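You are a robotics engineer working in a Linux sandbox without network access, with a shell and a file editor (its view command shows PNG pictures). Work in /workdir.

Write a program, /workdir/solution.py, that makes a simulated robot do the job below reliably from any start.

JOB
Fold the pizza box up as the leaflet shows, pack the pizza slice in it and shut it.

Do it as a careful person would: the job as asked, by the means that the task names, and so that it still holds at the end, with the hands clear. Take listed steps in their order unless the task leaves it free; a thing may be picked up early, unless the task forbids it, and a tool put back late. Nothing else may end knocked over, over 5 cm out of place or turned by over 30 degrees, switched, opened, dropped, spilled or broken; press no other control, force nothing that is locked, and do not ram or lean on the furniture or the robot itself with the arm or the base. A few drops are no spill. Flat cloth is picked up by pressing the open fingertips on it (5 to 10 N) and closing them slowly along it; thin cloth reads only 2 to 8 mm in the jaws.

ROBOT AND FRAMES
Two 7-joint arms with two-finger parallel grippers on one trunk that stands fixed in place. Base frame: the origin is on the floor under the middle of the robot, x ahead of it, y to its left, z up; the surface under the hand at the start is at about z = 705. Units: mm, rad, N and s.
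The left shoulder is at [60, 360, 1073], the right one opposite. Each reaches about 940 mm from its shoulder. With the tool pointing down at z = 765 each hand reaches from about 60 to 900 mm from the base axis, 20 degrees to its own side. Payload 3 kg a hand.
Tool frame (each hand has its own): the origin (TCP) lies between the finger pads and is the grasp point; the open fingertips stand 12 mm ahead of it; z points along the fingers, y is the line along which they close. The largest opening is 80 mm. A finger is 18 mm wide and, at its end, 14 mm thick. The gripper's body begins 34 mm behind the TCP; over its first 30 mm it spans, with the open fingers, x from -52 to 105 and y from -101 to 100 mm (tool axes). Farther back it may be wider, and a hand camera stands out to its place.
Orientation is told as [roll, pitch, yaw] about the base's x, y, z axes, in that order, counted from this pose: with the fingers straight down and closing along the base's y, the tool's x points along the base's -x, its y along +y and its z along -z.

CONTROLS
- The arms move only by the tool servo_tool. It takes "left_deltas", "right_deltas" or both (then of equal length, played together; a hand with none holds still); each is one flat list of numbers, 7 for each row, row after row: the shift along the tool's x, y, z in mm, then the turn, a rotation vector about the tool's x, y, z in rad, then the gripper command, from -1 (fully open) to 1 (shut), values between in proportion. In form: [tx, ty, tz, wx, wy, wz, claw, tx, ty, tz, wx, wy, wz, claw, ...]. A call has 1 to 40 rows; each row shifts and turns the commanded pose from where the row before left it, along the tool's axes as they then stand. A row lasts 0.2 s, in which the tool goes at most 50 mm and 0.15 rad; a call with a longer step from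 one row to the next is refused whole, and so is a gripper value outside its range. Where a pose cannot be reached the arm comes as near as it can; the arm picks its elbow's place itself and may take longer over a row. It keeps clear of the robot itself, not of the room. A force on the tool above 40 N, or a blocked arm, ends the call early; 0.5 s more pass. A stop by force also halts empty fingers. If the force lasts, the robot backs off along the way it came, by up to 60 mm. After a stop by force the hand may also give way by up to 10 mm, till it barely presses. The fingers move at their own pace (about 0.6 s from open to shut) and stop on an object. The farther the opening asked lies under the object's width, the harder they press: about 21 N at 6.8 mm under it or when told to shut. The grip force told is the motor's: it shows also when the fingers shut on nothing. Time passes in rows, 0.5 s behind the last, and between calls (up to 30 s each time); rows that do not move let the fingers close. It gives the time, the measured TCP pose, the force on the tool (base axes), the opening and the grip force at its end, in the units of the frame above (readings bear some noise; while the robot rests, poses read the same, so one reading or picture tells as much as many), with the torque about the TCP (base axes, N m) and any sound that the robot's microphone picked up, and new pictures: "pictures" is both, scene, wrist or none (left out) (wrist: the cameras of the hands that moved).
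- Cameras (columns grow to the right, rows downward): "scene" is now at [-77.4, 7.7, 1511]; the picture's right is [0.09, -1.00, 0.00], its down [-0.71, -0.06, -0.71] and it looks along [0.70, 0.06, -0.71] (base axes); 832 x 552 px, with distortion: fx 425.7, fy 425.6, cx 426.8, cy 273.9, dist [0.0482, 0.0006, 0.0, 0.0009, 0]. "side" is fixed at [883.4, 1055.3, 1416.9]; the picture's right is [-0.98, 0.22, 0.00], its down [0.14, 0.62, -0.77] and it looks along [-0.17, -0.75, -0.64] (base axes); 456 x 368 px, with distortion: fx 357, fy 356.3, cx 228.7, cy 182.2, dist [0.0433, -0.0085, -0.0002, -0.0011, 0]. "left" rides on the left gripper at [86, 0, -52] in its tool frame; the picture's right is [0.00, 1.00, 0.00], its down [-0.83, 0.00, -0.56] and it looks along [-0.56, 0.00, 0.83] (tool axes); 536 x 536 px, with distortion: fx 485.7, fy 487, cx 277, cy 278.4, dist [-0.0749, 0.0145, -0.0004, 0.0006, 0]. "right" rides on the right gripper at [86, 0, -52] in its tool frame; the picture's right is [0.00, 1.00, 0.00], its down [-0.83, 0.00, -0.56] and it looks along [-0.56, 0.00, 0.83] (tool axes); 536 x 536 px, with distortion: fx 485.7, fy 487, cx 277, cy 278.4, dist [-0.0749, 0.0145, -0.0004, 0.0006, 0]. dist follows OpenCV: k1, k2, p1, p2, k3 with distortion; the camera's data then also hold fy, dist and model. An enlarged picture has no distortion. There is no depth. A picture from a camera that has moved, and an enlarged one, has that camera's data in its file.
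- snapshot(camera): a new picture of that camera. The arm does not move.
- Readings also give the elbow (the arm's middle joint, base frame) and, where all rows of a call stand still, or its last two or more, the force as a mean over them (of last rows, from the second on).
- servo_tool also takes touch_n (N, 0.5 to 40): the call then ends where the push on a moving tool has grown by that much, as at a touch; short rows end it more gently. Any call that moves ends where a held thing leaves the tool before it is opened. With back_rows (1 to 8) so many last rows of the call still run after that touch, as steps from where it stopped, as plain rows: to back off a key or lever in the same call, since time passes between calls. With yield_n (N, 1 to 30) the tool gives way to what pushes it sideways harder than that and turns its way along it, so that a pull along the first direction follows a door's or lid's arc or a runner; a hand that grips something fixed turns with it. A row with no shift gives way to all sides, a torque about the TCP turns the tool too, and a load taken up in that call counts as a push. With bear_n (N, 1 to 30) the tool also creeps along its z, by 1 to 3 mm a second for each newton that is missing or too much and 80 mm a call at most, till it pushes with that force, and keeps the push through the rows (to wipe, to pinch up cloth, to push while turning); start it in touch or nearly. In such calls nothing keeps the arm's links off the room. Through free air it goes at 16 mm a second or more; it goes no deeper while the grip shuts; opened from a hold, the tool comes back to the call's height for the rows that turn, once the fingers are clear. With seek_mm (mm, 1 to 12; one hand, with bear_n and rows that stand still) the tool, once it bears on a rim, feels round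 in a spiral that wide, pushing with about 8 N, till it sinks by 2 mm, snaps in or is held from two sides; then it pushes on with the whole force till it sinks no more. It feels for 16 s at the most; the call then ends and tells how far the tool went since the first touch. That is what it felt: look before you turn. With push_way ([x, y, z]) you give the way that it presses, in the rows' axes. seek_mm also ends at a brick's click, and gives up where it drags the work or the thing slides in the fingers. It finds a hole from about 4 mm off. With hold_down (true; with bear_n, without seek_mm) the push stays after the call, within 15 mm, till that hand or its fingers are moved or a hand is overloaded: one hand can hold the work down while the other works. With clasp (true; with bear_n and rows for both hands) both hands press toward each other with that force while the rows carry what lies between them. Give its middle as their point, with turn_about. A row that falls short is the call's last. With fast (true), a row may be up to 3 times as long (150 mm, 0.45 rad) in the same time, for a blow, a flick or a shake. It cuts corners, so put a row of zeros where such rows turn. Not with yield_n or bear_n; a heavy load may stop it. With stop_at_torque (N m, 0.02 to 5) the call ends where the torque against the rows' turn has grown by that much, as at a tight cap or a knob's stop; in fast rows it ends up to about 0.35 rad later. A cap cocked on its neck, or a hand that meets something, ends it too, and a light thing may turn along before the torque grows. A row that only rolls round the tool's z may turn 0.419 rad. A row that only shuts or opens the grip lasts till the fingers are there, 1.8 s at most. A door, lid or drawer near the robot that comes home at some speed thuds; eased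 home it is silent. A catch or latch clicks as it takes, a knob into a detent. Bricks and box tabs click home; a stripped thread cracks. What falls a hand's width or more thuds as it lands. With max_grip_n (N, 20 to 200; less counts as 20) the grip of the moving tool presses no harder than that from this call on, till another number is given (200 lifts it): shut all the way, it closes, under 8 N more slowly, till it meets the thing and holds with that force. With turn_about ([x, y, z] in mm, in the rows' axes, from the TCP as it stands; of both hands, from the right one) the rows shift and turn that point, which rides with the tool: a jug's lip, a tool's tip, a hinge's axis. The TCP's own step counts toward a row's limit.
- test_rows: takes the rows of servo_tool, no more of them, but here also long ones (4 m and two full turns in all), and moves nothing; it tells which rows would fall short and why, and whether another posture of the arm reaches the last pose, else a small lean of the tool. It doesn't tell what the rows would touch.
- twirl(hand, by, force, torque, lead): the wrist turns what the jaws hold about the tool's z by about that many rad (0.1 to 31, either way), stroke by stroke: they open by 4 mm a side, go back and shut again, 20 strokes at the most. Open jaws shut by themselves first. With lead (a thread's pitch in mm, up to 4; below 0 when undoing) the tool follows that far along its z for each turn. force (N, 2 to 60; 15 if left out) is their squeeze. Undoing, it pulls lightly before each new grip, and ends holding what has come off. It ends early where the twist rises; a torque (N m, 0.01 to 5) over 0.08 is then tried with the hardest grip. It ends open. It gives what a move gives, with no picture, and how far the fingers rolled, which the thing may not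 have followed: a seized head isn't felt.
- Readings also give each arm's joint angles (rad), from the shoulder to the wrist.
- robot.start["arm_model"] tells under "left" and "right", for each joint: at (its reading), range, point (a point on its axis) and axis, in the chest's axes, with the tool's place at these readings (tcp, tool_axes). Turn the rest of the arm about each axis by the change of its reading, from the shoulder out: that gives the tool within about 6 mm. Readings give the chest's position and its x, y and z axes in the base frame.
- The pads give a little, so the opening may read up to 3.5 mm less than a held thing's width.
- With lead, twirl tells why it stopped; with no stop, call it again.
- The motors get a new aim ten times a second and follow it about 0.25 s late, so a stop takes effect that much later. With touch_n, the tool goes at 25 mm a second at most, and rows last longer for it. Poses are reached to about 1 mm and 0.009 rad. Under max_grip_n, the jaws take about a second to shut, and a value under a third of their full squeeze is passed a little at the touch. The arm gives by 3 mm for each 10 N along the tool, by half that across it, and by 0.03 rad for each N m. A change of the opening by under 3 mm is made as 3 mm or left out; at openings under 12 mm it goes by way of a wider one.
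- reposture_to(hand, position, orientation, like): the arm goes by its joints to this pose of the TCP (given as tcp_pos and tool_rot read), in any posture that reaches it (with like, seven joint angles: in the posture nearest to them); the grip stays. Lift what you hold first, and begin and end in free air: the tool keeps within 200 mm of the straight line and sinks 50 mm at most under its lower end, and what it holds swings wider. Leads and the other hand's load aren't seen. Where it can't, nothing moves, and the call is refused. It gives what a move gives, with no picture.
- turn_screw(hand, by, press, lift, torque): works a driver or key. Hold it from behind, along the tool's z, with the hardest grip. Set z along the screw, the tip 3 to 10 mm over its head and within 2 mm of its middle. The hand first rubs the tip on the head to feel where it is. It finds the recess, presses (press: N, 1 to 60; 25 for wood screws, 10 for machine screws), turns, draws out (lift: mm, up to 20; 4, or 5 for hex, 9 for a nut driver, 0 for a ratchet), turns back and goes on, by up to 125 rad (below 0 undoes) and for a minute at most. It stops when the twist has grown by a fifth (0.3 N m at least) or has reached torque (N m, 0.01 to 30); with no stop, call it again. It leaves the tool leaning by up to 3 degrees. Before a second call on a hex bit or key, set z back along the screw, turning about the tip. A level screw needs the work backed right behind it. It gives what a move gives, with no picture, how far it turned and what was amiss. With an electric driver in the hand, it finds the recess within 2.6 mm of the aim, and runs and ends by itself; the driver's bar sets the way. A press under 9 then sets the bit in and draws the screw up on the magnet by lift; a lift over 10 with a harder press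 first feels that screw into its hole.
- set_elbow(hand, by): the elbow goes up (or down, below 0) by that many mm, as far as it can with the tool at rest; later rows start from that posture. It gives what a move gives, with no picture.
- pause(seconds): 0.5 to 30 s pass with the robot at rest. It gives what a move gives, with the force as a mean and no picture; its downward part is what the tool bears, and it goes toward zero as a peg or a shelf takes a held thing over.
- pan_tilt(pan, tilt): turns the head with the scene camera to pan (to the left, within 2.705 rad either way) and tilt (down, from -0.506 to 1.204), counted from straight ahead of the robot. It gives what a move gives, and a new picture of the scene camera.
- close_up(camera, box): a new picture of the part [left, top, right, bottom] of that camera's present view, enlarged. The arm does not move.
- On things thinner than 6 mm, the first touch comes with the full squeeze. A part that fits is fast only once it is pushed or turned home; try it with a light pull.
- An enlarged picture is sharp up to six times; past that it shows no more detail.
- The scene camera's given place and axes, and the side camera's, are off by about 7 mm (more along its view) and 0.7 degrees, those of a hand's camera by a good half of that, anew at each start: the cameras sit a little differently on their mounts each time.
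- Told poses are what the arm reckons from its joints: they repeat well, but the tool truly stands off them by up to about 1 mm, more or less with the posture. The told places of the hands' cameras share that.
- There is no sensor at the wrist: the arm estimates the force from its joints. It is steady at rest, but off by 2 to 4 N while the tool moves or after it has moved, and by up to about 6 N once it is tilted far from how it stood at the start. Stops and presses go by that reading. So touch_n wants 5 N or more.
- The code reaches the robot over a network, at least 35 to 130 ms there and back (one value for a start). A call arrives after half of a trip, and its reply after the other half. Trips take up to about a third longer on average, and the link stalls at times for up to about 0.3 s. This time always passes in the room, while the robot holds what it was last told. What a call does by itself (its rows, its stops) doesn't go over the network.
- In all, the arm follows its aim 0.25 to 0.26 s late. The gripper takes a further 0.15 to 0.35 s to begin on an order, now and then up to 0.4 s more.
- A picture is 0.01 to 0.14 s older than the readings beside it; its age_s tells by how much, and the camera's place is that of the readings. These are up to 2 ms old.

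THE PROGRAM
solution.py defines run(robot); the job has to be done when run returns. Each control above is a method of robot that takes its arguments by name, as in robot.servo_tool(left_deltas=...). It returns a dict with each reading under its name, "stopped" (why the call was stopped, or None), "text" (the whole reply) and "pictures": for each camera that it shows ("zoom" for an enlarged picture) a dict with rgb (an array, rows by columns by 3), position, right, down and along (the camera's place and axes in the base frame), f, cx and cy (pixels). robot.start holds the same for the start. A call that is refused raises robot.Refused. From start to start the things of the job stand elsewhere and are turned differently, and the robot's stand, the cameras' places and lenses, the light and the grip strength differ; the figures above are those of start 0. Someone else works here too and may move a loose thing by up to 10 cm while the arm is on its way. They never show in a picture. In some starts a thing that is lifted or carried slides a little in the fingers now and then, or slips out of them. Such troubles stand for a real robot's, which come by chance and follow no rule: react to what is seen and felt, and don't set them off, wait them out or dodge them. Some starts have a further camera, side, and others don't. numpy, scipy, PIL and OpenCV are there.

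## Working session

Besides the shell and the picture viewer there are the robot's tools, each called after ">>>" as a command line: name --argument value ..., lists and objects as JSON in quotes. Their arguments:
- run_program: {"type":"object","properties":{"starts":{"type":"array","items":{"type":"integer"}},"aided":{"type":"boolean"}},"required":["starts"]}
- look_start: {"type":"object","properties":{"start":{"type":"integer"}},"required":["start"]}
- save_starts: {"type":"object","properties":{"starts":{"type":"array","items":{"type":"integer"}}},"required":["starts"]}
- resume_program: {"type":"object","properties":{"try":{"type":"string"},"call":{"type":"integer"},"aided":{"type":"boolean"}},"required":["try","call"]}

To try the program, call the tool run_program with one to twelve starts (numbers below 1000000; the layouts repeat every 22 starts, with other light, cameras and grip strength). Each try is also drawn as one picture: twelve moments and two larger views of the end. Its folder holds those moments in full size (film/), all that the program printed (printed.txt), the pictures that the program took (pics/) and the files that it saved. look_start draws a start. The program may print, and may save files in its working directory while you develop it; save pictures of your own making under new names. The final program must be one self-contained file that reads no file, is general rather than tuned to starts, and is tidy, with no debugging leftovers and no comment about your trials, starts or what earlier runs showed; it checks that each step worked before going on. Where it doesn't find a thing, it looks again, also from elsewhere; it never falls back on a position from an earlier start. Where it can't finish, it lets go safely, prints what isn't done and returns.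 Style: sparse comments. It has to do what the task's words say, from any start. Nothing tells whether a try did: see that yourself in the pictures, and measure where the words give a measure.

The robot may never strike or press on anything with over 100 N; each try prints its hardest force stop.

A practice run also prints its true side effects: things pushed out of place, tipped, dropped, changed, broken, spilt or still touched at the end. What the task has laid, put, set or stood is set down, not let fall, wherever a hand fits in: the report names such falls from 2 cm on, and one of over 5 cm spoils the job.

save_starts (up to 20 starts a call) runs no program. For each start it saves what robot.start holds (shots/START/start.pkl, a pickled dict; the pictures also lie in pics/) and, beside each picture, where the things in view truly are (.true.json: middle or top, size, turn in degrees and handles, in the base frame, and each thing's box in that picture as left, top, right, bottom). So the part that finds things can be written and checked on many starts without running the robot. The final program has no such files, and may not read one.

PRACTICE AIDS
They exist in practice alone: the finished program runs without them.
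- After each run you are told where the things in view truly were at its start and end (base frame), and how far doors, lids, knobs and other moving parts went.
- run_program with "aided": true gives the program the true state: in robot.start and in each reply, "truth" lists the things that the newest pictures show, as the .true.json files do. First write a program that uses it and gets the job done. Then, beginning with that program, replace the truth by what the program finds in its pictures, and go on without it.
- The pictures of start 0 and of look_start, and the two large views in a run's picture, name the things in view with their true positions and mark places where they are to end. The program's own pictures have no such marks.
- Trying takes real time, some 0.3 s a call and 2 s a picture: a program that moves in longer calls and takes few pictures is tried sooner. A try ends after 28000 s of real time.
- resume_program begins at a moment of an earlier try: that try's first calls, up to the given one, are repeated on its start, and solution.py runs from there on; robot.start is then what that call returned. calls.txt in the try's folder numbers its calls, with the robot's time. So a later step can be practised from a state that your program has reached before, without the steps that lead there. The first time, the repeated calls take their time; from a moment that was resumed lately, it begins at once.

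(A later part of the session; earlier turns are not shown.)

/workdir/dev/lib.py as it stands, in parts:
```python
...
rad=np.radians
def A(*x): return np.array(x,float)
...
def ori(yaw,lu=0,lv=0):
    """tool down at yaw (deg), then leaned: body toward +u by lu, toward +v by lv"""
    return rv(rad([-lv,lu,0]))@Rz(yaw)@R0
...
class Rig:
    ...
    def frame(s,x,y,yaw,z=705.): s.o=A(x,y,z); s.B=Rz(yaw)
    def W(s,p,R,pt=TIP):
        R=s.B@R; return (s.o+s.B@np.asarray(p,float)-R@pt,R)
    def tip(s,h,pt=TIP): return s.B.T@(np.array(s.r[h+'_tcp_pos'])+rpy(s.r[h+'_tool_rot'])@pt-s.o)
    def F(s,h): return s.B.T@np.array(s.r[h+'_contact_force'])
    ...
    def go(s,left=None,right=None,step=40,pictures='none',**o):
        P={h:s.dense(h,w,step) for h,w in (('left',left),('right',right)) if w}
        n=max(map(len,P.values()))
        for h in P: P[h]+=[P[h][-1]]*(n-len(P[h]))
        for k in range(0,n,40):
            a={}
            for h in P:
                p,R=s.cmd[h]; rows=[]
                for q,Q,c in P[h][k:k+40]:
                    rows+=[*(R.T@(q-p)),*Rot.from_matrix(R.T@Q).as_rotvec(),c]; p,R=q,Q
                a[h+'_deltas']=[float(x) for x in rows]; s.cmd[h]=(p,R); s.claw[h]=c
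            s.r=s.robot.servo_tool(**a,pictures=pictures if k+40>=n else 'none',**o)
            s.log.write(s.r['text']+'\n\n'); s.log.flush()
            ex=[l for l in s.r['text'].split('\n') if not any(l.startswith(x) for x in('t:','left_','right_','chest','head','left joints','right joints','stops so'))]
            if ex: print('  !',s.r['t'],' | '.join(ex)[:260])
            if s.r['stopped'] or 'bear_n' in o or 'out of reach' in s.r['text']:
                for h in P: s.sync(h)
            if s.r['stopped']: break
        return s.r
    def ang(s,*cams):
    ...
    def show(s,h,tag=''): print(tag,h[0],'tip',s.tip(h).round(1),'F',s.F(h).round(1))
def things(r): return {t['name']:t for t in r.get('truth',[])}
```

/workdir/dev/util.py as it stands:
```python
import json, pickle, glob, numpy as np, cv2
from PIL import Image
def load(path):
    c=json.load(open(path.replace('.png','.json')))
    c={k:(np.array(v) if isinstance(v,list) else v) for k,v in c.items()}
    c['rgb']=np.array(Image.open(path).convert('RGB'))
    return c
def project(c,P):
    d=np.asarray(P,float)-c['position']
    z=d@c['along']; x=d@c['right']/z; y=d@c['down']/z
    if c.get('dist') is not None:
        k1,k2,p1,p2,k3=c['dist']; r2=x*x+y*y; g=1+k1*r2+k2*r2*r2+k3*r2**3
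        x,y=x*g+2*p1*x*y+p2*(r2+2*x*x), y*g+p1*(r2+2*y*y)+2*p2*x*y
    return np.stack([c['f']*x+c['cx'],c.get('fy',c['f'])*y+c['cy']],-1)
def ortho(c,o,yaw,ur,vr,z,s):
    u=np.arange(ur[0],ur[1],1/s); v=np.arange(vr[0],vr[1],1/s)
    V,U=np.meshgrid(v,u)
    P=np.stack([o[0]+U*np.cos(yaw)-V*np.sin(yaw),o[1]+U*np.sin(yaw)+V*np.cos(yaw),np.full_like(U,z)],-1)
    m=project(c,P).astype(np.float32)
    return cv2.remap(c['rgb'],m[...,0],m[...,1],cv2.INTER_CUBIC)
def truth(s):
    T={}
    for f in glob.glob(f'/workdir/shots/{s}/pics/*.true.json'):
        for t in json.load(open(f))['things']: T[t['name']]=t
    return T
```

>>> run_program --starts '[20]' --aided true

```text
start 20: the program ran to its end; ended at 39 s after 33 calls; force stops 0; side effects: slice box is still touched; picture: runs/006_start20/film.png
truly, at the start (base frame, mm): pizza box middle [629.0, 32.0, 706.0], turned -13.0 degrees; pizza slice middle [638.0, -280.0, 726.0], turned -95.0 degrees; pizza box inside top [630.0, 33.0, 708.0], turned -13.0 degrees; pizza box left lid wing middle [583.0, 253.0, 706.0], turned to 0.0 degrees (shut 90.0, open 0.0); pizza box left back ear middle [548.0, 153.0, 706.0], turned to 0.0 degrees (shut 90.0, open 0.0); pizza box lid middle [674.0, 229.0, 706.0], turned to 0.0 degrees (shut 90.0, open 0.0); pizza box back wall middle [652.0, 133.0, 706.0], turned to -0.0 degrees (shut 90.0, open 0.0); pizza box lid flap middle [694.0, 320.0, 706.0], turned to 0.0 degrees (shut 90.0, open 0.0); pizza box left side middle [526.0, 55.0, 706.0], turned to -0.0 degrees (shut 90.0, open 0.0); pizza box right lid wing middle [767.0, 212.0, 706.0], turned to 0.0 degrees (shut 90.0, open 0.0); pizza plate middle [643.0, -280.0, 714.0], turned -95.0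 degrees; pizza box right back ear middle [755.0, 106.0, 706.0], turned to 0.0 degrees (shut 90.0, open 0.0); pizza box inner wall middle [592.0, -133.0, 706.0], turned to -0.0 degrees (shut 90.0, open 0.0); pizza box right side middle [733.0, 8.0, 706.0], turned to -0.0 degrees (shut 90.0, open 0.0); pizza box wall top middle [599.0, -102.0, 706.0], turned to -0.0 degrees (shut 90.0, open 0.0); pizza box left front ear middle [504.0, -43.0, 706.0], turned to -0.0 degrees (shut 90.0, open 0.0)
truly, at the end (base frame, mm): pizza box middle [632.0, 34.0, 706.0], turned -13.0 degrees; pizza slice middle [638.0, -280.0, 726.0], turned -95.0 degrees; pizza box inside top [632.0, 35.0, 708.0], turned -13.0 degrees; pizza box left side middle [528.0, 57.0, 707.0], turned to 1.2 degrees (shut 90.0, open 0.0); pizza box front wall middle [609.0, -68.0, 707.0], turned to 0.0 degrees (shut 90.0, open 0.0); pizza box right side middle [735.0, 10.0, 707.0], turned to 0.0 degrees (shut 90.0, open 0.0); pizza box left back ear middle [550.0, 155.0, 707.0], turned to 0.0 degrees (shut 90.0, open 0.0); pizza box right front ear middle [713.0, -88.0, 707.0], turned to 0.0 degrees (shut 90.0, open 0.0); pizza box wall top middle [601.0, -100.0, 707.0], turned to -0.0 degrees (shut 90.0, open 0.0); pizza box inner wall middle [594.0, -131.0, 707.0], turned to -0.0 degrees (shut 90.0, open 0.0); pizza box back wall middle [655.0, 135.0, 707.0], turned to 0.0 degrees (shut 90.0, open 0.0); pizza box left front ear middle [506.0, -41.0, 707.0], turned to 0.0 degrees (shut 90.0, open 0.0); pizza box right back ear middle [757.0, 108.0, 707.0], turned to 0.0 degrees (shut 90.0, open 0.0); pizza box left lid wing middle [585.0, 255.0, 707.0], turned to 0.0 degrees (shut 90.0, open 0.0); pizza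 box lid middle [676.0, 231.0, 707.0], turned to -0.0 degrees (shut 90.0, open 0.0); pizza plate middle [643.0, -280.0, 714.0], turned -95.0 degrees
truly, parts that move: pizza box left lid wing turns from 90 (shut) to 0 (open) degrees: 0 at the start, 0 to 0 on the way, 0 at the end; pizza box left back ear turns from 90 (shut) to 0 (open) degrees: 0 at the start, 0 to 0 on the way, 0 at the end; pizza box lid turns from 90 (shut) to 0 (open) degrees: 0 at the start, 0 to 0 on the way, -0 at the end; pizza box back wall turns from 90 (shut) to 0 (open) degrees: -0 at the start, -0 to -0 on the way, 0 at the end; pizza box lid flap turns from 90 (shut) to 0 (open) degrees: 0 at the start, 0 to 0 on the way, 0 at the end; pizza box left side turns from 90 (shut) to 0 (open) degrees: -0 at the start, -0 to 1.2 on the way, 1.2 at the end; pizza box right lid wing turns from 90 (shut) to 0 (open) degrees: 0 at the start, 0 to 0 on the way, 0 at the end; pizza box right back ear turns from 90 (shut) to 0 (open) degrees: 0 at the start, 0 to 0 on the way, 0 at the end
  ! 9.2 stopped in row 12 (right hand): the force on the tool changed by as much as was asked; the commanded pose now lies on the row's line, as far along as the tool got
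touch r tip [ 45.4 -44.4   6.8] F [-0.9 -0.3  1.9]
hold r tip [ 46.1 -43.4   4.5] F [-5.  -6.6 18.6]
  ! 17.8 stopped in row 25 (left hand): the force on the tool changed by as much as was asked; the commanded pose now lies on the row's line, as far along as the tool got
table l tip [-1.535e+02  4.460e+01  1.000e-01] F [-1.1 -0.   3.4]
up l tip [-151.4   45.     1. ] F [-0.8  0.7  0.4]
-147.0 l tip [-146.6   45.3    1.3] F [-1.7  2.1  0. ]
-146.5 l tip [-146.6   45.3    1.3] F [-1.8  2.1  0.1]
-146.0 l tip [-145.8   45.4    0.3] F [-1.3  1.3  1.2]
-145.5 l tip [-145.    45.2    0.8] F [ 0.8  1.3 -0.5]
-145.0 l tip [-145.    45.2    0.8] F [ 0.8  1.4 -0.4]
-144.5 l tip [-144.3   45.3    1. ] F [-0.7  0.7 -1.7]
-144.0 l tip [-143.6   45.1    1.2] F [-0.9  1.   0.5]
-143.5 l tip [-143.6   45.1    1.3] F [-1.   1.1  0.6]
-143.0 l tip [-142.9   45.2    0.4] F [-0.8  0.8  0.6]
-142.5 l tip [-142.6   45.4    0.4] F [-3.2  1.5  0.3]
-142.0 l tip [-142.5   45.6    0.5] F [-3.4  1.6  0.3]
L 56.5  box=[631.0, 33.0, 706.0] -13.0 t0
4 l tip [-141.1   45.3    5.7] F [ 0.3 -0.7 -0.5]
LeSi=1 box=[632.0, 34.0, 706.0] -13.0 t0
8 l tip [-141.6   44.8    9.1] F [ 0.3 -0.8 -0.1]
LeSi=1 box=[632.0, 34.0, 706.0] -13.0 t0
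15 l tip [-139.8   45.5   15.8] F [-0.1  0.7 -0.3]
LeSi=1 box=[632.0, 34.0, 706.0] -13.0 t0
25 l tip [-136.4   45.3   25.2] F [-1.2  0.  -0.3]
LeSi=1 box=[632.0, 34.0, 706.0] -13.0 t0
40 l tip [-128.3   45.2   38.3] F [-0.1 -1.   1.2]
LeSi=1 box=[632.0, 34.0, 706.0] -13.0 t0
```

```bash
cd /workdir; cat runs/006_start20/calls.txt | head -8; cat > dev/e1.py <<'E'
def run(robot):
    g=Rig(robot)
    g.frame(631,33,-13); W=g.W
    RH=ori(180,0,-15); RF=ori(0,0,0)
    z=1.0
    g.go(left=[W((-150,45,z),RF)]*3); g.show('left','up')
    g.go(left=[W((-138,45,z),RF)],step=0.4,touch_n=7); g.show('left','edge')
    robot.pause(seconds=0.5)
    u=g.tip('left')[0]
    L=-76.5-(u+9)
    print('L',L,g.ang('side'))
    for th in (4,8,15,25,40):
        g.go(left=[W((-76.5-9-L*np.cos(rad(th)),45,z+L*np.sin(rad(th))),RF)],step=2); g.show('left',th)
        print(g.ang('side'))
E
dev/mk e1
```

```text
1 6.2 s servo_tool
2 9.2 s servo_tool
3 10.9 s servo_tool
4 12.3 s servo_tool
5 17.8 s servo_tool
6 18.9 s servo_tool
7 20.0 s servo_tool
8 21.2 s servo_tool
```

>>> resume_program --try "006_start20" --call 6 --aided true

```text
start 20: the program ran to its end; ended at 35 s after 14 calls; force stops 0; side effects: slice box is still touched; picture: runs/007_start20/film.png
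truly, at the start (base frame, mm): pizza box middle [629.0, 32.0, 706.0], turned -13.0 degrees; pizza slice middle [638.0, -280.0, 726.0], turned -95.0 degrees; pizza box inside top [630.0, 33.0, 708.0], turned -13.0 degrees; pizza box left lid wing middle [583.0, 253.0, 706.0], turned to 0.0 degrees (shut 90.0, open 0.0); pizza box left back ear middle [548.0, 153.0, 706.0], turned to 0.0 degrees (shut 90.0, open 0.0); pizza box lid middle [674.0, 229.0, 706.0], turned to 0.0 degrees (shut 90.0, open 0.0); pizza box back wall middle [652.0, 133.0, 706.0], turned to -0.0 degrees (shut 90.0, open 0.0); pizza box lid flap middle [694.0, 320.0, 706.0], turned to 0.0 degrees (shut 90.0, open 0.0); pizza box left side middle [526.0, 55.0, 706.0], turned to -0.0 degrees (shut 90.0, open 0.0); pizza box right lid wing middle [767.0, 212.0, 706.0], turned to 0.0 degrees (shut 90.0, open 0.0); pizza plate middle [643.0, -280.0, 714.0], turned -95.0 degrees; pizza box right back ear middle [755.0, 106.0, 706.0], turned to 0.0 degrees (shut 90.0, open 0.0); pizza box inner wall middle [592.0, -133.0, 706.0], turned to -0.0 degrees (shut 90.0, open 0.0); pizza box right side middle [733.0, 8.0, 706.0], turned to -0.0 degrees (shut 90.0, open 0.0); pizza box wall top middle [599.0, -102.0, 706.0], turned to -0.0 degrees (shut 90.0, open 0.0); pizza box left front ear middle [504.0, -43.0, 706.0], turned to -0.0 degrees (shut 90.0, open 0.0)
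truly, at the end (base frame, mm): pizza box middle [633.0, 34.0, 706.0], turned -13.0 degrees; pizza slice middle [638.0, -280.0, 726.0], turned -95.0 degrees; pizza box inside top [633.0, 35.0, 708.0], turned -13.0 degrees; pizza box left side middle [529.0, 58.0, 707.0], turned to 0.4 degrees (shut 90.0, open 0.0); pizza box front wall middle [609.0, -67.0, 707.0], turned to 0.0 degrees (shut 90.0, open 0.0); pizza box right side middle [736.0, 10.0, 707.0], turned to 0.0 degrees (shut 90.0, open 0.0); pizza box left back ear middle [552.0, 155.0, 707.0], turned to 0.0 degrees (shut 90.0, open 0.0); pizza box right front ear middle [713.0, -88.0, 707.0], turned to 0.0 degrees (shut 90.0, open 0.0); pizza box wall top middle [602.0, -99.0, 707.0], turned to -0.0 degrees (shut 90.0, open 0.0); pizza box inner wall middle [595.0, -131.0, 707.0], turned to -0.0 degrees (shut 90.0, open 0.0); pizza box back wall middle [656.0, 135.0, 707.0], turned to 0.0 degrees (shut 90.0, open 0.0); pizza box left front ear middle [507.0, -40.0, 707.0], turned to 0.0 degrees (shut 90.0, open 0.0); pizza box right back ear middle [758.0, 107.0, 707.0], turned to 0.0 degrees (shut 90.0, open 0.0); pizza box left lid wing middle [587.0, 255.0, 707.0], turned to 0.0 degrees (shut 90.0, open 0.0); pizza box lid middle [678.0, 231.0, 707.0], turned to -0.0 degrees (shut 90.0, open 0.0); pizza plate middle [643.0, -280.0, 714.0], turned -95.0 degrees
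truly, parts that move: pizza box left lid wing turns from 90 (shut) to 0 (open) degrees: 0 at the start, 0 to 0 on the way, 0 at the end; pizza box left back ear turns from 90 (shut) to 0 (open) degrees: 0 at the start, 0 to 0 on the way, 0 at the end; pizza box lid turns from 90 (shut) to 0 (open) degrees: 0 at the start, 0 to 0 on the way, -0 at the end; pizza box back wall turns from 90 (shut) to 0 (open) degrees: -0 at the start, -0 to -0 on the way, 0 at the end; pizza box lid flap turns from 90 (shut) to 0 (open) degrees: 0 at the start, 0 to 0 on the way, 0 at the end; pizza box left side turns from 90 (shut) to 0 (open) degrees: -0 at the start, -0 to 0.4 on the way, 0.4 at the end; pizza box right lid wing turns from 90 (shut) to 0 (open) degrees: 0 at the start, 0 to 0 on the way, 0 at the end; pizza box right back ear turns from 90 (shut) to 0 (open) degrees: 0 at the start, 0 to 0 on the way, 0 at the end
up l tip [-150.6   44.9    1.5] F [-1.4  1.1  0.1]
  ! 25.6 stopped in row 25 (left hand): the force on the tool changed by as much as was asked; the commanded pose now lies on the row's line, as far along as the tool got
edge l tip [-143.2   46.     1.3] F [-1.1 -1.1  1.1]
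L 57.73391152849439  box=[633.0, 34.0, 706.0] -13.0 t0
4 l tip [-142.9   43.9    4.9] F [-0.1 -1.2 -0.2]
 box=[633.0, 34.0, 706.0] -13.0 t0
8 l tip [-142.5   44.2    8.6] F [-1.1  1.9 -0.5]
 box=[633.0, 34.0, 706.0] -13.0 t0
15 l tip [-140.9   44.2   15.7] F [ 0.1  0.7 -0.2]
 box=[633.0, 34.0, 706.0] -13.0 t0
25 l tip [-137.6   44.4   24.8] F [-0.5 -1.5  0.6]
 box=[633.0, 34.0, 706.0] -13.0 t0
40 l tip [-129.4   44.5   37.7] F [-1.3 -0.5  0.1]
 box=[633.0, 34.0, 706.0] -13.0 t0
```

```bash
cd /workdir; cat > dev/e1.py <<'E'
def run(robot):
    g=Rig(robot)
    g.frame(631,33,-13); W=g.W
    RH=ori(180,0,-15); RF=ori(0,0,0)
    z=1.0
    g.go(left=[W((-150,45,z),RF)]*3); g.show('left','up')
    for u in (-144,-143,-142,-141,-140):
        g.go(left=[W((u,45,z),RF)]*2,step=1); g.show('left',u); g.show('right'); 
    print(g.ang('side'))
    g.go(left=[W((-138.5,45,6),RF),W((-136,45,13),RF)],step=1.5); g.show('left'); print(g.ang('side'))
    L=53
    for th in (25,40,60):
        g.go(left=[W((-76.5-9-L*np.cos(rad(th)),45,z+L*np.sin(rad(th))-4),RF)],step=3); g.show('left',th)
        print(g.ang('side'))
    g.go(left=[W((-160,45,50),RF)],step=10); g.show('left','off'); print(g.ang('side'))
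E
dev/mk e1
```

```text
(no output)
```

>>> resume_program --try "006_start20" --call 6 --aided true

```text
start 20: the program ran to its end; ended at 35 s after 17 calls; force stops 0; side effects: slice box is still touched; picture: runs/008_start20/film.png
truly, at the start (base frame, mm): pizza box middle [629.0, 32.0, 706.0], turned -13.0 degrees; pizza slice middle [638.0, -280.0, 726.0], turned -95.0 degrees; pizza box inside top [630.0, 33.0, 708.0], turned -13.0 degrees; pizza box left lid wing middle [583.0, 253.0, 706.0], turned to 0.0 degrees (shut 90.0, open 0.0); pizza box left back ear middle [548.0, 153.0, 706.0], turned to 0.0 degrees (shut 90.0, open 0.0); pizza box lid middle [674.0, 229.0, 706.0], turned to 0.0 degrees (shut 90.0, open 0.0); pizza box back wall middle [652.0, 133.0, 706.0], turned to -0.0 degrees (shut 90.0, open 0.0); pizza box lid flap middle [694.0, 320.0, 706.0], turned to 0.0 degrees (shut 90.0, open 0.0); pizza box left side middle [526.0, 55.0, 706.0], turned to -0.0 degrees (shut 90.0, open 0.0); pizza box right lid wing middle [767.0, 212.0, 706.0], turned to 0.0 degrees (shut 90.0, open 0.0); pizza plate middle [643.0, -280.0, 714.0], turned -95.0 degrees; pizza box right back ear middle [755.0, 106.0, 706.0], turned to 0.0 degrees (shut 90.0, open 0.0); pizza box inner wall middle [592.0, -133.0, 706.0], turned to -0.0 degrees (shut 90.0, open 0.0); pizza box right side middle [733.0, 8.0, 706.0], turned to -0.0 degrees (shut 90.0, open 0.0); pizza box wall top middle [599.0, -102.0, 706.0], turned to -0.0 degrees (shut 90.0, open 0.0); pizza box left front ear middle [504.0, -43.0, 706.0], turned to -0.0 degrees (shut 90.0, open 0.0)
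truly, at the end (base frame, mm): pizza box middle [634.0, 34.0, 706.0], turned -14.0 degrees; pizza slice middle [638.0, -280.0, 726.0], turned -95.0 degrees; pizza box inside top [635.0, 36.0, 708.0], turned -14.0 degrees; pizza box front wall middle [610.0, -67.0, 707.0], turned to 0.0 degrees (shut 90.0, open 0.0); pizza box right side middle [738.0, 9.0, 707.0], turned to 0.0 degrees (shut 90.0, open 0.0); pizza box right front ear middle [714.0, -88.0, 707.0], turned to 0.0 degrees (shut 90.0, open 0.0); pizza box left side middle [531.0, 59.0, 707.0], turned to 0.7 degrees (shut 90.0, open 0.0); pizza box wall top middle [602.0, -99.0, 707.0], turned to -0.0 degrees (shut 90.0, open 0.0); pizza box left back ear middle [555.0, 156.0, 707.0], turned to 0.0 degrees (shut 90.0, open 0.0); pizza box inner wall middle [594.0, -130.0, 707.0], turned to -0.0 degrees (shut 90.0, open 0.0); pizza box left front ear middle [508.0, -38.0, 707.0], turned to 0.0 degrees (shut 90.0, open 0.0); pizza box right back ear middle [761.0, 106.0, 707.0], turned to 0.0 degrees (shut 90.0, open 0.0); pizza box left lid wing middle [591.0, 256.0, 707.0], turned to 0.0 degrees (shut 90.0, open 0.0); pizza plate middle [643.0, -280.0, 714.0], turned -95.0 degrees; pizza box lid flap middle [704.0, 322.0, 707.0], turned to 0.0 degrees (shut 90.0, open 0.0); upright tray middle [736.0, -110.0, 392.0], turned 0.0 degrees
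truly, parts that move: pizza box left lid wing turns from 90 (shut) to 0 (open) degrees: 0 at the start, 0 to 0 on the way, 0 at the end; pizza box left back ear turns from 90 (shut) to 0 (open) degrees: 0 at the start, 0 to 0 on the way, 0 at the end; pizza box lid turns from 90 (shut) to 0 (open) degrees: 0 at the start, 0 to 0 on the way, 0 at the end; pizza box back wall turns from 90 (shut) to 0 (open) degrees: -0 at the start, -0 to -0 on the way, -0 at the end; pizza box lid flap turns from 90 (shut) to 0 (open) degrees: 0 at the start, 0 to 0 on the way, 0 at the end; pizza box left side turns from 90 (shut) to 0 (open) degrees: -0 at the start, -0 to 0.7 on the way, 0.7 at the end; pizza box right lid wing turns from 90 (shut) to 0 (open) degrees: 0 at the start, 0 to 0 on the way, 0 at the end; pizza box right back ear turns from 90 (shut) to 0 (open) degrees: 0 at the start, 0 to 0 on the way, 0 at the end
up l tip [-150.6   44.9    1.5] F [-1.4  1.1  0.1]
-144 l tip [-144.9   44.9    1.3] F [-2.5 -0.6 -1.2]
 r tip [ 45.1 -44.1   4.7] F [-4.5 -5.4 18.8]
-143 l tip [-144.4   45.5    0.8] F [-5.8  1.5 -0.6]
 r tip [ 45.5 -43.9   4.8] F [-3.9 -4.9 18.8]
-142 l tip [-144.1   45.9    0.7] F [-5.7  1.4  0.3]
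 r tip [ 45.6 -43.9   4.7] F [-3.4 -4.6 18.6]
-141 l tip [-142.8   46.1    0.6] F [-7.2  1.4  1.1]
 r tip [ 46.1 -43.8   4.7] F [-2.2 -4.  18. ]
-140 l tip [-142.6   46.4    0.6] F [-8.8  1.6  1.8]
 r tip [ 46.  -43.9   4.8] F [-1.1 -4.9 18.9]
 box=[633.0, 34.0, 706.0] -13.0 t0
 l tip [-136.3   44.9   12.4] F [ 0.5 -0.4  0.2]
LeSi=1 box=[634.0, 34.0, 706.0] -14.0 t0
25 l tip [-133.5   44.9   19.5] F [ 1.6 -1.1  1.3]
LeSi=1 box=[634.0, 34.0, 706.0] -14.0 t0
40 l tip [-126.2   45.6   30.6] F [0.2 1.5 1.3]
LeSi=1 box=[634.0, 34.0, 706.0] -14.0 t0
60 l tip [-112.4   45.3   42.4] F [-0.2 -0.6  1.2]
LeSi=1 box=[634.0, 34.0, 706.0] -14.0 t0
off l tip [-160.    45.2   49.3] F [-0.9 -0.2  0.1]
LeSi=1 box=[634.0, 34.0, 706.0] -14.0 t0
```

```bash
cd /workdir; cat > dev/e2.py <<'E'
def run(robot):
    g=Rig(robot); T=things(robot.start)
    c=A(*T['pizza box']['centre']); d=A(*T['pizza box lid']['centre'])-c
    g.frame(c[0],c[1],np.degrees(np.arctan2(-d[0],d[1]))); W=g.W
    RH=ori(90,0,-8); RF=ori(-90,-3,0)
    PAD=A(0,-40,12)
    print((RF@PAD))
    g.go(left=[(*W((-146,55,150),RF,PAD),-1)],right=[(*W((50,-150,200),ori(90)),1),W((50,-50,150),RH),W((50,-50,15),RH)])
    g.go(right=[W((50,-50,-3),RH)],step=1,touch_n=6); g.show('right','touch')
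    g.go(right=[g.cmd['right']]*8,bear_n=28,hold_down=True); g.show('right','hold')
    def sh(t): print(t,g.tip('left',PAD).round(1),g.F('left').round(1))
    g.go(left=[W((-146,55,10),RF,PAD)])
    g.go(left=[W((-146,55,-3),RF,PAD)],step=0.5,touch_n=5); sh('table')
    z=g.tip('left',PAD)[2]+0.5
    print(g.ang('side'))
    for u in np.arange(-137,-126,1):
        g.go(left=[W((u,55,z),RF,PAD)]*2,step=2); sh(u)
        if abs(g.F('left')[0])>7: break
    for dz in (1.5,3,5,8,12,18):
        g.go(left=[W((u+dz*dz/110,55,z+dz),RF,PAD)],step=1); sh(dz); print(g.ang('side'))
E
dev/mk e2
```

```text
(no output)
```

>>> run_program --starts '[20]' --aided true

```text
start 20: the program ran to its end; ended at 34 s after 28 calls; force stops 0; side effects: slice box is still touched; picture: runs/009_start20/film.png
truly, at the start (base frame, mm): pizza box middle [629.0, 32.0, 706.0], turned -13.0 degrees; pizza slice middle [638.0, -280.0, 726.0], turned -95.0 degrees; pizza box inside top [630.0, 33.0, 708.0], turned -13.0 degrees; pizza box left lid wing middle [583.0, 253.0, 706.0], turned to 0.0 degrees (shut 90.0, open 0.0); pizza box left back ear middle [548.0, 153.0, 706.0], turned to 0.0 degrees (shut 90.0, open 0.0); pizza box lid middle [674.0, 229.0, 706.0], turned to 0.0 degrees (shut 90.0, open 0.0); pizza box back wall middle [652.0, 133.0, 706.0], turned to -0.0 degrees (shut 90.0, open 0.0); pizza box lid flap middle [694.0, 320.0, 706.0], turned to 0.0 degrees (shut 90.0, open 0.0); pizza box left side middle [526.0, 55.0, 706.0], turned to -0.0 degrees (shut 90.0, open 0.0); pizza box right lid wing middle [767.0, 212.0, 706.0], turned to 0.0 degrees (shut 90.0, open 0.0); pizza plate middle [643.0, -280.0, 714.0], turned -95.0 degrees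; pizza box right back ear middle [755.0, 106.0, 706.0], turned to 0.0 degrees (shut 90.0, open 0.0); pizza box inner wall middle [592.0, -133.0, 706.0], turned to -0.0 degrees (shut 90.0, open 0.0); pizza box right side middle [733.0, 8.0, 706.0], turned to -0.0 degrees (shut 90.0, open 0.0); pizza box wall top middle [599.0, -102.0, 706.0], turned to -0.0 degrees (shut 90.0, open 0.0); pizza box left front ear middle [504.0, -43.0, 706.0], turned to -0.0 degrees (shut 90.0, open 0.0)
truly, at the end (base frame, mm): pizza box middle [635.0, 35.0, 706.0], turned -14.0 degrees; pizza slice middle [638.0, -280.0, 726.0], turned -95.0 degrees; pizza box inside top [635.0, 36.0, 708.0], turned -14.0 degrees; pizza box left side middle [532.0, 60.0, 706.0], turned to -0.0 degrees (shut 90.0, open 0.0); pizza box left back ear middle [556.0, 157.0, 707.0], turned to 0.0 degrees (shut 90.0, open 0.0); pizza box front wall middle [610.0, -66.0, 707.0], turned to 0.0 degrees (shut 90.0, open 0.0); pizza box right front ear middle [714.0, -88.0, 707.0], turned to 0.0 degrees (shut 90.0, open 0.0); pizza box right side middle [738.0, 10.0, 707.0], turned to 0.0 degrees (shut 90.0, open 0.0); pizza box wall top middle [603.0, -98.0, 707.0], turned to -0.0 degrees (shut 90.0, open 0.0); pizza box back wall middle [660.0, 136.0, 707.0], turned to 0.0 degrees (shut 90.0, open 0.0); pizza box inner wall middle [595.0, -130.0, 707.0], turned to -0.0 degrees (shut 90.0, open 0.0); pizza box left front ear middle [508.0, -37.0, 706.0], turned to 0.0 degrees (shut 90.0, open 0.0); pizza box left lid wing middle [592.0, 257.0, 707.0], turned to 0.0 degrees (shut 90.0, open 0.0); pizza box right back ear middle [762.0, 107.0, 707.0], turned to 0.0 degrees (shut 90.0, open 0.0); pizza box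 lid middle [683.0, 231.0, 707.0], turned to -0.0 degrees (shut 90.0, open 0.0); pizza box right lid wing middle [775.0, 212.0, 707.0], turned to 0.0 degrees (shut 90.0, open 0.0)
truly, parts that move: pizza box left lid wing turns from 90 (shut) to 0 (open) degrees: 0 at the start, 0 to 0 on the way, 0 at the end; pizza box left back ear turns from 90 (shut) to 0 (open) degrees: 0 at the start, 0 to 0 on the way, 0 at the end; pizza box lid turns from 90 (shut) to 0 (open) degrees: 0 at the start, 0 to 0 on the way, -0 at the end; pizza box back wall turns from 90 (shut) to 0 (open) degrees: -0 at the start, -0 to -0 on the way, 0 at the end; pizza box lid flap turns from 90 (shut) to 0 (open) degrees: 0 at the start, 0 to 0 on the way, 0 at the end; pizza box left side turns from 90 (shut) to 0 (open) degrees: -0 at the start, -0 to 9.9 on the way, -0 at the end; pizza box right lid wing turns from 90 (shut) to 0 (open) degrees: 0 at the start, 0 to 0 on the way, 0 at the end; pizza box right back ear turns from 90 (shut) to 0 (open) degrees: 0 at the start, 0 to 0 on the way, 0 at the end
[-3.93171499e+01 -8.88178420e-15 -1.40769927e+01]
  ! 7.4 stopped in row 13 (right hand): the force on the tool changed by as much as was asked; the commanded pose now lies on the row's line, as far along as the tool got
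touch r tip [ 50.6 -49.8   4.7] F [0.  0.4 1.6]
hold r tip [ 52.4 -47.6   3.9] F [-6.4 -8.3 28.6]
  ! 15.9 stopped in row 22 (left hand): the force on the tool changed by as much as was asked; the commanded pose now lies on the row's line, as far along as the tool got
table [-146.6   55.1    0.7] [0.5 0.4 1.7]
 box=[632.0, 34.0, 706.0] -13.0 t0
-137 [-136.9   54.8    1.1] [-0.3 -0.7  0.3]
-136 [-135.7   54.8    1.1] [-1.8  0.1 -0.3]
-135 [-135.    54.4    1.4] [-1.9 -0.1 -1.5]
-134 [-134.    54.3    0.7] [0.3 0.1 1.1]
-133 [-133.4   54.2    1. ] [-1.2  0.2  1.9]
-132 [-133.1   54.5    0.7] [-4.8  1.5  1. ]
-131 [-132.9   54.8    0.7] [-4.7  1.3  0.6]
-130 [-132.3   55.6    0.7] [-6.   1.3  0.2]
-129 [-131.6   55.9    0.3] [-6.   1.9 -0.2]
-128 [-131.1   56.7    0.4] [-8.1  1.5  2.5]
1.5 [-131.1   56.7    0.5] [-6.8  2.8  0.4]
 box=[634.0, 34.0, 706.0] -13.0 t0
3 [-130.9   56.4    1.6] [-6.7  2.8 -0.1]
LeSi=1 box=[634.0, 34.0, 706.0] -13.0 t0
5 [-130.5   56.6    3.8] [-6.6  3.3  0.3]
LeSi=3 box=[634.0, 34.0, 706.0] -13.0 t0
8 [-130.2   56.4    6.7] [-6.4  4.3 -1. ]
LeSi=6 box=[634.0, 34.0, 706.0] -13.0 t0
12 [-129.5   56.7   10.7] [-8.2  4.2 -1.2]
LeSi=10 box=[634.0, 34.0, 707.0] -13.0 t0
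18 [-124.    54.9   18.1] [-1.  -1.5  1.2]
 box=[635.0, 35.0, 706.0] -14.0 t0
```

```bash
cd /workdir; cat > dev/e2.py <<'E'
def run(robot):
    g=Rig(robot)
    g.frame(632,34,-13); W=g.W
    RF=ori(-90,-3,0)
    PAD=A(0,-40,12)
    def sh(t): print(t,g.tip('left',PAD).round(1),g.F('left').round(1),g.ang('side'))
    z=0.5
    g.go(left=[W((-138,55,z),RF,PAD)],step=3)
    g.go(left=[W((-131.5,55,z),RF,PAD)],step=1); sh('edge')
    def arc(t0,t1,r=55):
        return [W((-76.5-r*np.cos(rad(t)),55,z+59*np.sin(rad(t))),ori(-90,-3+t*0.4,0),PAD) for t in np.arange(t0+4,t1+1,4)]
    g.go(left=arc(0,20)); sh(20)
    g.go(left=arc(20,40)); sh(40)
    g.go(left=arc(40,52)); sh(52)
    g.go(left=[W((-150,55,55),ori(-90,17,0),PAD)],step=4); sh('off')
    robot.pause(seconds=3); sh('later')
E
dev/mk e2
```

```text
(no output)
```

>>> resume_program --try "009_start20" --call 5 --aided true

```text
start 20: the program ran to its end; ended at 31 s after 13 calls; force stops 0; side effects: slice box is still touched; picture: runs/010_start20/film.png
truly, at the start (base frame, mm): pizza box middle [629.0, 32.0, 706.0], turned -13.0 degrees; pizza slice middle [638.0, -280.0, 726.0], turned -95.0 degrees; pizza box inside top [630.0, 33.0, 708.0], turned -13.0 degrees; pizza box left lid wing middle [583.0, 253.0, 706.0], turned to 0.0 degrees (shut 90.0, open 0.0); pizza box left back ear middle [548.0, 153.0, 706.0], turned to 0.0 degrees (shut 90.0, open 0.0); pizza box lid middle [674.0, 229.0, 706.0], turned to 0.0 degrees (shut 90.0, open 0.0); pizza box back wall middle [652.0, 133.0, 706.0], turned to -0.0 degrees (shut 90.0, open 0.0); pizza box lid flap middle [694.0, 320.0, 706.0], turned to 0.0 degrees (shut 90.0, open 0.0); pizza box left side middle [526.0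, 55.0, 706.0], turned to -0.0 degrees (shut 90.0, open 0.0); pizza box right lid wing middle [767.0, 212.0, 706.0], turned to 0.0 degrees (shut 90.0, open 0.0); pizza plate middle [643.0, -280.0, 714.0], turned -95.0 degrees; pizza box right back ear middle [755.0, 106.0, 706.0], turned to 0.0 degrees (shut 90.0, open 0.0); pizza box inner wall middle [592.0, -133.0, 706.0], turned to -0.0 degrees (shut 90.0, open 0.0); pizza box right side middle [733.0, 8.0, 706.0], turned to -0.0 degrees (shut 90.0, open 0.0); pizza box wall top middle [599.0, -102.0, 706.0], turned to -0.0 degrees (shut 90.0, open 0.0); pizza box left front ear middle [504.0, -43.0, 706.0], turned to -0.0 degrees (shut 90.0, open 0.0)
truly, at the end (base frame, mm): pizza box middle [634.0, 35.0, 706.0], turned -13.0 degrees; pizza slice middle [638.0, -280.0, 726.0], turned -95.0 degrees; pizza box inside top [635.0, 36.0, 708.0], turned -13.0 degrees; pizza box left back ear middle [554.0, 156.0, 707.0], turned to 0.0 degrees (shut 90.0, open 0.0); pizza box front wall middle [610.0, -66.0, 707.0], turned to 0.0 degrees (shut 90.0, open 0.0); pizza box left side middle [531.0, 59.0, 707.0], turned to 0.3 degrees (shut 90.0, open 0.0); pizza box right front ear middle [714.0, -87.0, 707.0], turned to 0.0 degrees (shut 90.0, open 0.0); pizza box right side middle [738.0, 10.0, 707.0], turned to 0.0 degrees (shut 90.0, open 0.0); pizza box wall top middle [603.0, -98.0, 707.0], turned to -0.0 degrees (shut 90.0, open 0.0); pizza box inner wall middle [596.0, -130.0, 707.0], turned to -0.0 degrees (shut 90.0, open 0.0); pizza box back wall middle [658.0, 136.0, 707.0], turned to 0.0 degrees (shut 90.0, open 0.0); pizza box left front ear middle [508.0, -39.0, 707.0], turned to 0.0 degrees (shut 90.0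, open 0.0); pizza box right back ear middle [760.0, 108.0, 707.0], turned to 0.0 degrees (shut 90.0, open 0.0); pizza box left lid wing middle [589.0, 256.0, 707.0], turned to 0.0 degrees (shut 90.0, open 0.0); pizza box lid middle [680.0, 231.0, 707.0], turned to -0.0 degrees (shut 90.0, open 0.0); pizza plate middle [643.0, -280.0, 714.0], turned -95.0 degrees
truly, parts that move: pizza box left lid wing turns from 90 (shut) to 0 (open) degrees: 0 at the start, 0 to 0 on the way, 0 at the end; pizza box left back ear turns from 90 (shut) to 0 (open) degrees: 0 at the start, 0 to 0 on the way, 0 at the end; pizza box lid turns from 90 (shut) to 0 (open) degrees: 0 at the start, 0 to 0 on the way, -0 at the end; pizza box back wall turns from 90 (shut) to 0 (open) degrees: -0 at the start, -0 to -0 on the way, 0 at the end; pizza box lid flap turns from 90 (shut) to 0 (open) degrees: 0 at the start, 0 to 0 on the way, 0 at the end; pizza box left side turns from 90 (shut) to 0 (open) degrees: -0 at the start, -0 to 0.3 on the way, 0.3 at the end; pizza box right lid wing turns from 90 (shut) to 0 (open) degrees: 0 at the start, 0 to 0 on the way, 0 at the end; pizza box right back ear turns from 90 (shut) to 0 (open) degrees: 0 at the start, 0 to 0 on the way, 0 at the end
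edge [-134.4   56.2    0.5] [-8.5  1.6  3.5]  box=[633.0, 34.0, 706.0] -13.0 t0
20 [-127.8   54.3   19.8] [-0.4 -0.4 -1. ]  box=[634.0, 34.0, 706.0] -13.0 t0
40 [-118.2   54.8   38. ] [0.5 0.8 1.4]  box=[634.0, 34.0, 706.0] -13.0 t0
52 [-110.4   54.5   46.2] [ 0.9 -0.5 -0.7]  box=[634.0, 34.0, 706.0] -13.0 t0
off [-149.2   54.7   54.6] [2.3 0.8 0.9]  box=[634.0, 35.0, 706.0] -13.0 t0
later [-149.2   54.7   54.6] [2.3 0.8 0.9]  box=[634.0, 35.0, 706.0] -13.0 t0
```

```bash
cd /workdir
cat > dev/e3.py <<'E'
def run(robot):
    g=Rig(robot)
    g.frame(632,34,-13); W=g.W
    def side():
        g.ang('side'); return g.T['pizza box left side']['now']
    def trial(name,R,pt,claw,v=58):
        g.ang('side'); b=g.T['pizza box left side']['pivot']; ue=(g.B.T@(A(*b)-g.o))[0]-59.3
        g.go(left=[(*W((ue-25,v,30),R,pt),claw),W((ue-8,v,8),R,pt)],step=20)
        g.go(left=[W((ue-8,v,-4),R,pt)],step=0.7,touch_n=5)
        z0=g.tip('left',pt)[2]; z=z0-0.3
        for u in ue+np.arange(-1,9,1.):
            g.go(left=[W((u,v,z),R,pt)]*2,step=2)
            if g.F('left')[0]<-8: break
        s=f'{name}: z0 {z0:.1f} du {u-ue:.0f} tip {g.tip("left",pt)[0]-ue:.1f} F {g.F("left").round(1)} |'
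        for dz in (4,9,15,22):
            g.go(left=[W((u+dz*dz/110,v,z+dz),R,pt)],step=1); a=side(); F=g.F('left'); s+=f' {a:.0f}({F[0]:.0f},{F[2]:.0f})'
            if a<dz*0.3: break
        g.go(left=[W((ue-12,v,z+dz),R,pt)],step=5)
        print(s,'rest',side())
    c=A(9,0,12)
    trial('pad-2',ori(-90,-2,0),A(0,-40,12),-1)
    trial('pad-2 v15',ori(-90,-2,15),A(8.5,-40,11.5),-1)
    trial('out0',ori(-90,0,0),A(0,14,12),1)
    trial('out5',ori(-90,5,0),A(0,14,12),1)
    trial('corner',ori(-60,0,8),A(-7,14,12),1)
E
dev/mk e3; sed -i "s/if ex: print/if ex and 'as much as was asked' not in ex[0]: print/" dev/lib.py; dev/mk e3
```

```text
(no output)
```

>>> resume_program --try "009_start20" --call 5 --aided true

```text
start 20: the program ran to its end; ended at 119 s after 97 calls; force stops 0; side effects: slice box is still touched; picture: runs/011_start20/film.png
truly, at the start (base frame, mm): pizza box middle [629.0, 32.0, 706.0], turned -13.0 degrees; pizza slice middle [638.0, -280.0, 726.0], turned -95.0 degrees; pizza box inside top [630.0, 33.0, 708.0], turned -13.0 degrees; pizza box left lid wing middle [583.0, 253.0, 706.0], turned to 0.0 degrees (shut 90.0, open 0.0); pizza box left back ear middle [548.0, 153.0, 706.0], turned to 0.0 degrees (shut 90.0, open 0.0); pizza box lid middle [674.0, 229.0, 706.0], turned to 0.0 degrees (shut 90.0, open 0.0); pizza box back wall middle [652.0, 133.0, 706.0], turned to -0.0 degrees (shut 90.0, open 0.0); pizza box lid flap middle [694.0, 320.0, 706.0], turned to 0.0 degrees (shut 90.0, open 0.0); pizza box left side middle [526.0, 55.0, 706.0], turned to -0.0 degrees (shut 90.0, open 0.0); pizza box right lid wing middle [767.0, 212.0, 706.0], turned to 0.0 degrees (shut 90.0, open 0.0); pizza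 plate middle [643.0, -280.0, 714.0], turned -95.0 degrees; pizza box right back ear middle [755.0, 106.0, 706.0], turned to 0.0 degrees (shut 90.0, open 0.0); pizza box inner wall middle [592.0, -133.0, 706.0], turned to -0.0 degrees (shut 90.0, open 0.0); pizza box right side middle [733.0, 8.0, 706.0], turned to -0.0 degrees (shut 90.0, open 0.0); pizza box wall top middle [599.0, -102.0, 706.0], turned to -0.0 degrees (shut 90.0, open 0.0); pizza box left front ear middle [504.0, -43.0, 706.0], turned to -0.0 degrees (shut 90.0, open 0.0)
truly, at the end (base frame, mm): pizza box middle [639.0, 37.0, 706.0], turned -16.0 degrees; pizza slice middle [638.0, -280.0, 726.0], turned -95.0 degrees; pizza box inside top [639.0, 39.0, 708.0], turned -16.0 degrees; pizza box front wall middle [611.0, -63.0, 707.0], turned to 0.0 degrees (shut 90.0, open 0.0); pizza box right front ear middle [714.0, -88.0, 707.0], turned to 0.0 degrees (shut 90.0, open 0.0); pizza box right side middle [741.0, 8.0, 707.0], turned to 0.0 degrees (shut 90.0, open 0.0); pizza box left side middle [537.0, 66.0, 710.0], turned to 6.5 degrees (shut 90.0, open 0.0); pizza box left back ear middle [564.0, 162.0, 710.0], turned to 0.0 degrees (shut 90.0, open 0.0); pizza box wall top middle [602.0, -94.0, 707.0], turned to -0.0 degrees (shut 90.0, open 0.0); pizza box inner wall middle [593.0, -126.0, 707.0], turned to -0.0 degrees (shut 90.0, open 0.0); pizza box left front ear middle [510.0, -31.0, 710.0], turned to 0.0 degrees (shut 90.0, open 0.0); pizza box right back ear middle [768.0, 105.0, 707.0], turned to 0.0 degrees (shut 90.0, open 0.0); pizza box back wall middle [667.0, 137.0, 707.0], turned to -0.0 degrees (shut 90.0, open 0.0); pizza box left lid wing middle [603.0, 261.0, 707.0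], turned to 0.0 degrees (shut 90.0, open 0.0); pizza box lid middle [693.0, 232.0, 707.0], turned to -0.0 degrees (shut 90.0, open 0.0); pizza plate middle [643.0, -280.0, 714.0], turned -95.0 degrees
truly, parts that move: pizza box left lid wing turns from 90 (shut) to 0 (open) degrees: 0 at the start, 0 to 0 on the way, 0 at the end; pizza box left back ear turns from 90 (shut) to 0 (open) degrees: 0 at the start, 0 to 0 on the way, 0 at the end; pizza box lid turns from 90 (shut) to 0 (open) degrees: 0 at the start, 0 to 0 on the way, -0 at the end; pizza box back wall turns from 90 (shut) to 0 (open) degrees: -0 at the start, -0 to -0 on the way, -0 at the end; pizza box lid flap turns from 90 (shut) to 0 (open) degrees: 0 at the start, 0 to 0 on the way, 0 at the end; pizza box left side turns from 90 (shut) to 0 (open) degrees: -0 at the start, -0 to 24.5 on the way, 6.5 at the end; pizza box right lid wing turns from 90 (shut) to 0 (open) degrees: 0 at the start, 0 to 0 on the way, 0 at the end; pizza box right back ear turns from 90 (shut) to 0 (open) degrees: 0 at the start, 0 to 0 on the way, 0 at the end
pad-2: z0 0.6 du 5 tip 1.9 F [-8.   3.2  3.1] | 2(-7,-1) 7(-6,0) 0(-0,1) rest 0.0
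pad-2 v15: z0 0.8 du 5 tip 1.4 F [-9.  3.  4.] | 3(-7,-0) 8(-3,-1) 0(0,-0) rest 0.0
out0: z0 0.5 du 6 tip 2.7 F [-9.5  0.2  4.9] | 2(-4,-0) 7(-5,-2) 12(-4,-3) 18(-5,-0) rest 2.4
out5: z0 -0.3 du 5 tip 2.4 F [-9.   0.7  5.3] | 5(-6,1) 10(-4,0) 14(-3,-2) 22(-3,-2) rest 4.9
corner: z0 2.0 du 5 tip 2.1 F [-9.6  0.2  5.3] | 7(-6,2) 12(-5,-1) 17(-4,-1) 24(-3,-2) rest 6.5
```

```bash
cd /workdir
cat > dev/kin.py <<'E'
import numpy as np
from scipy.spatial.transform import Rotation as Rot
class Arm:
    def __init__(s,m,chest,side):
        s.side=side
        s.q0=np.array(m['at']); s.lim=np.array(m['range']); s.pt=np.array(m['point'])+chest
        s.ax=np.array(m['axis'],float); s.ax/=np.linalg.norm(s.ax,axis=1)[:,None]
        s.tcp=np.array(m['tcp'])+chest; s.R=Rot.from_matrix(np.array(m['tool_axes']).T).as_matrix()
        s.K=[np.cross(np.eye(3),a) for a in s.ax]
    def fk(s,q):
        R=np.eye(3); t=np.zeros(3); P=[]; Z=[]
        for i in range(7):
            P.append(R@s.pt[i]+t); Z.append(R@s.ax[i])
            d=q[i]-s.q0[i]; K=s.K[i]; Q=np.eye(3)+np.sin(d)*K+(1-np.cos(d))*K@K
            t=t+R@(s.pt[i]-Q@s.pt[i]); R=R@Q
        return R@s.tcp+t,R@s.R,np.array(P),np.array(Z)
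    def ik(s,p,R,q,n=60):
        q=np.array(q,float)
        for k in range(n):
            p1,R1,P,Z=s.fk(q)
            e=np.r_[(p-p1)/300,Rot.from_matrix(R@R1.T).as_rotvec()]
            if np.abs(e).max()<3e-4 and k: break
            J=np.vstack([np.cross(Z,p1-P).T/300,Z.T])
            Ji=J.T@np.linalg.inv(J@J.T+1e-3*np.eye(6))
            dq=Ji@e
            dq*=min(1,0.25/(np.abs(dq).max()+1e-9))
            q=np.clip(q+dq,s.lim[:,0],s.lim[:,1])
        return q,np.abs(e).max()*300
    def spheres(s,q):
        p,R,P,Z=s.fk(q)
        el,wr=P[3],P[4]
        f=Z[4]*np.sign(Z[4]@(wr-el)); b=Z[5]*(-1 if s.side=='left' else 1)
        e=np.cross(R[:,2],Z[5]); e*=np.sign(e@(p-wr))
        S=[(el+Z[3]*k,62) for k in(-45,45)]
        S+=[(wr-f*k,58) for k in(300,250,200)]
        S+=[(wr-f*170+b*35,55),(wr-f*120+b*75,48),(wr-f*60+b*82,46),(wr+b*75,55),(wr+b*10,55),(wr+e*45,55)]
        S+=[(p+R@[0,0,-k],r) for k,r in((250,46),(205,50),(165,48),(135,48))]
        S+=[(p+R@[-50,50 if s.side=='left' else -50,-133],32)]
        return np.array([c for c,r in S]),np.array([r for c,r in S],float)
E
python3 - <<'E'
import sys; sys.path.insert(0,'dev')
from util import *; from kin import *
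W=Image.new('RGB',(1664,1104))
for k,s in enumerate((12,18,0,7)):
    d=pickle.load(open(f'shots/{s}/start.pkl','rb')); c=d['pictures']['scene']
    im=np.ascontiguousarray(c['rgb'].copy())
    for h in('left','right'):
        a=Arm(d['arm_model'][h],np.array(d['chest position']),h)
        C,r=a.spheres(d[h+'_joint angles'])
        for x,y in zip(C,r):
            z=(x-c['position'])@c['along']
            if z>100: cv2.circle(im,tuple(project(c,x).astype(int)),int(y*c['f']/z),(255,0,0) if h=='left' else (0,160,255),1)
    W.paste(Image.fromarray(im).resize((832,552)),((k%2)*832,(k//2)*552))
W.save('dev/ov0.png')
E
```

```text
(no output)
```

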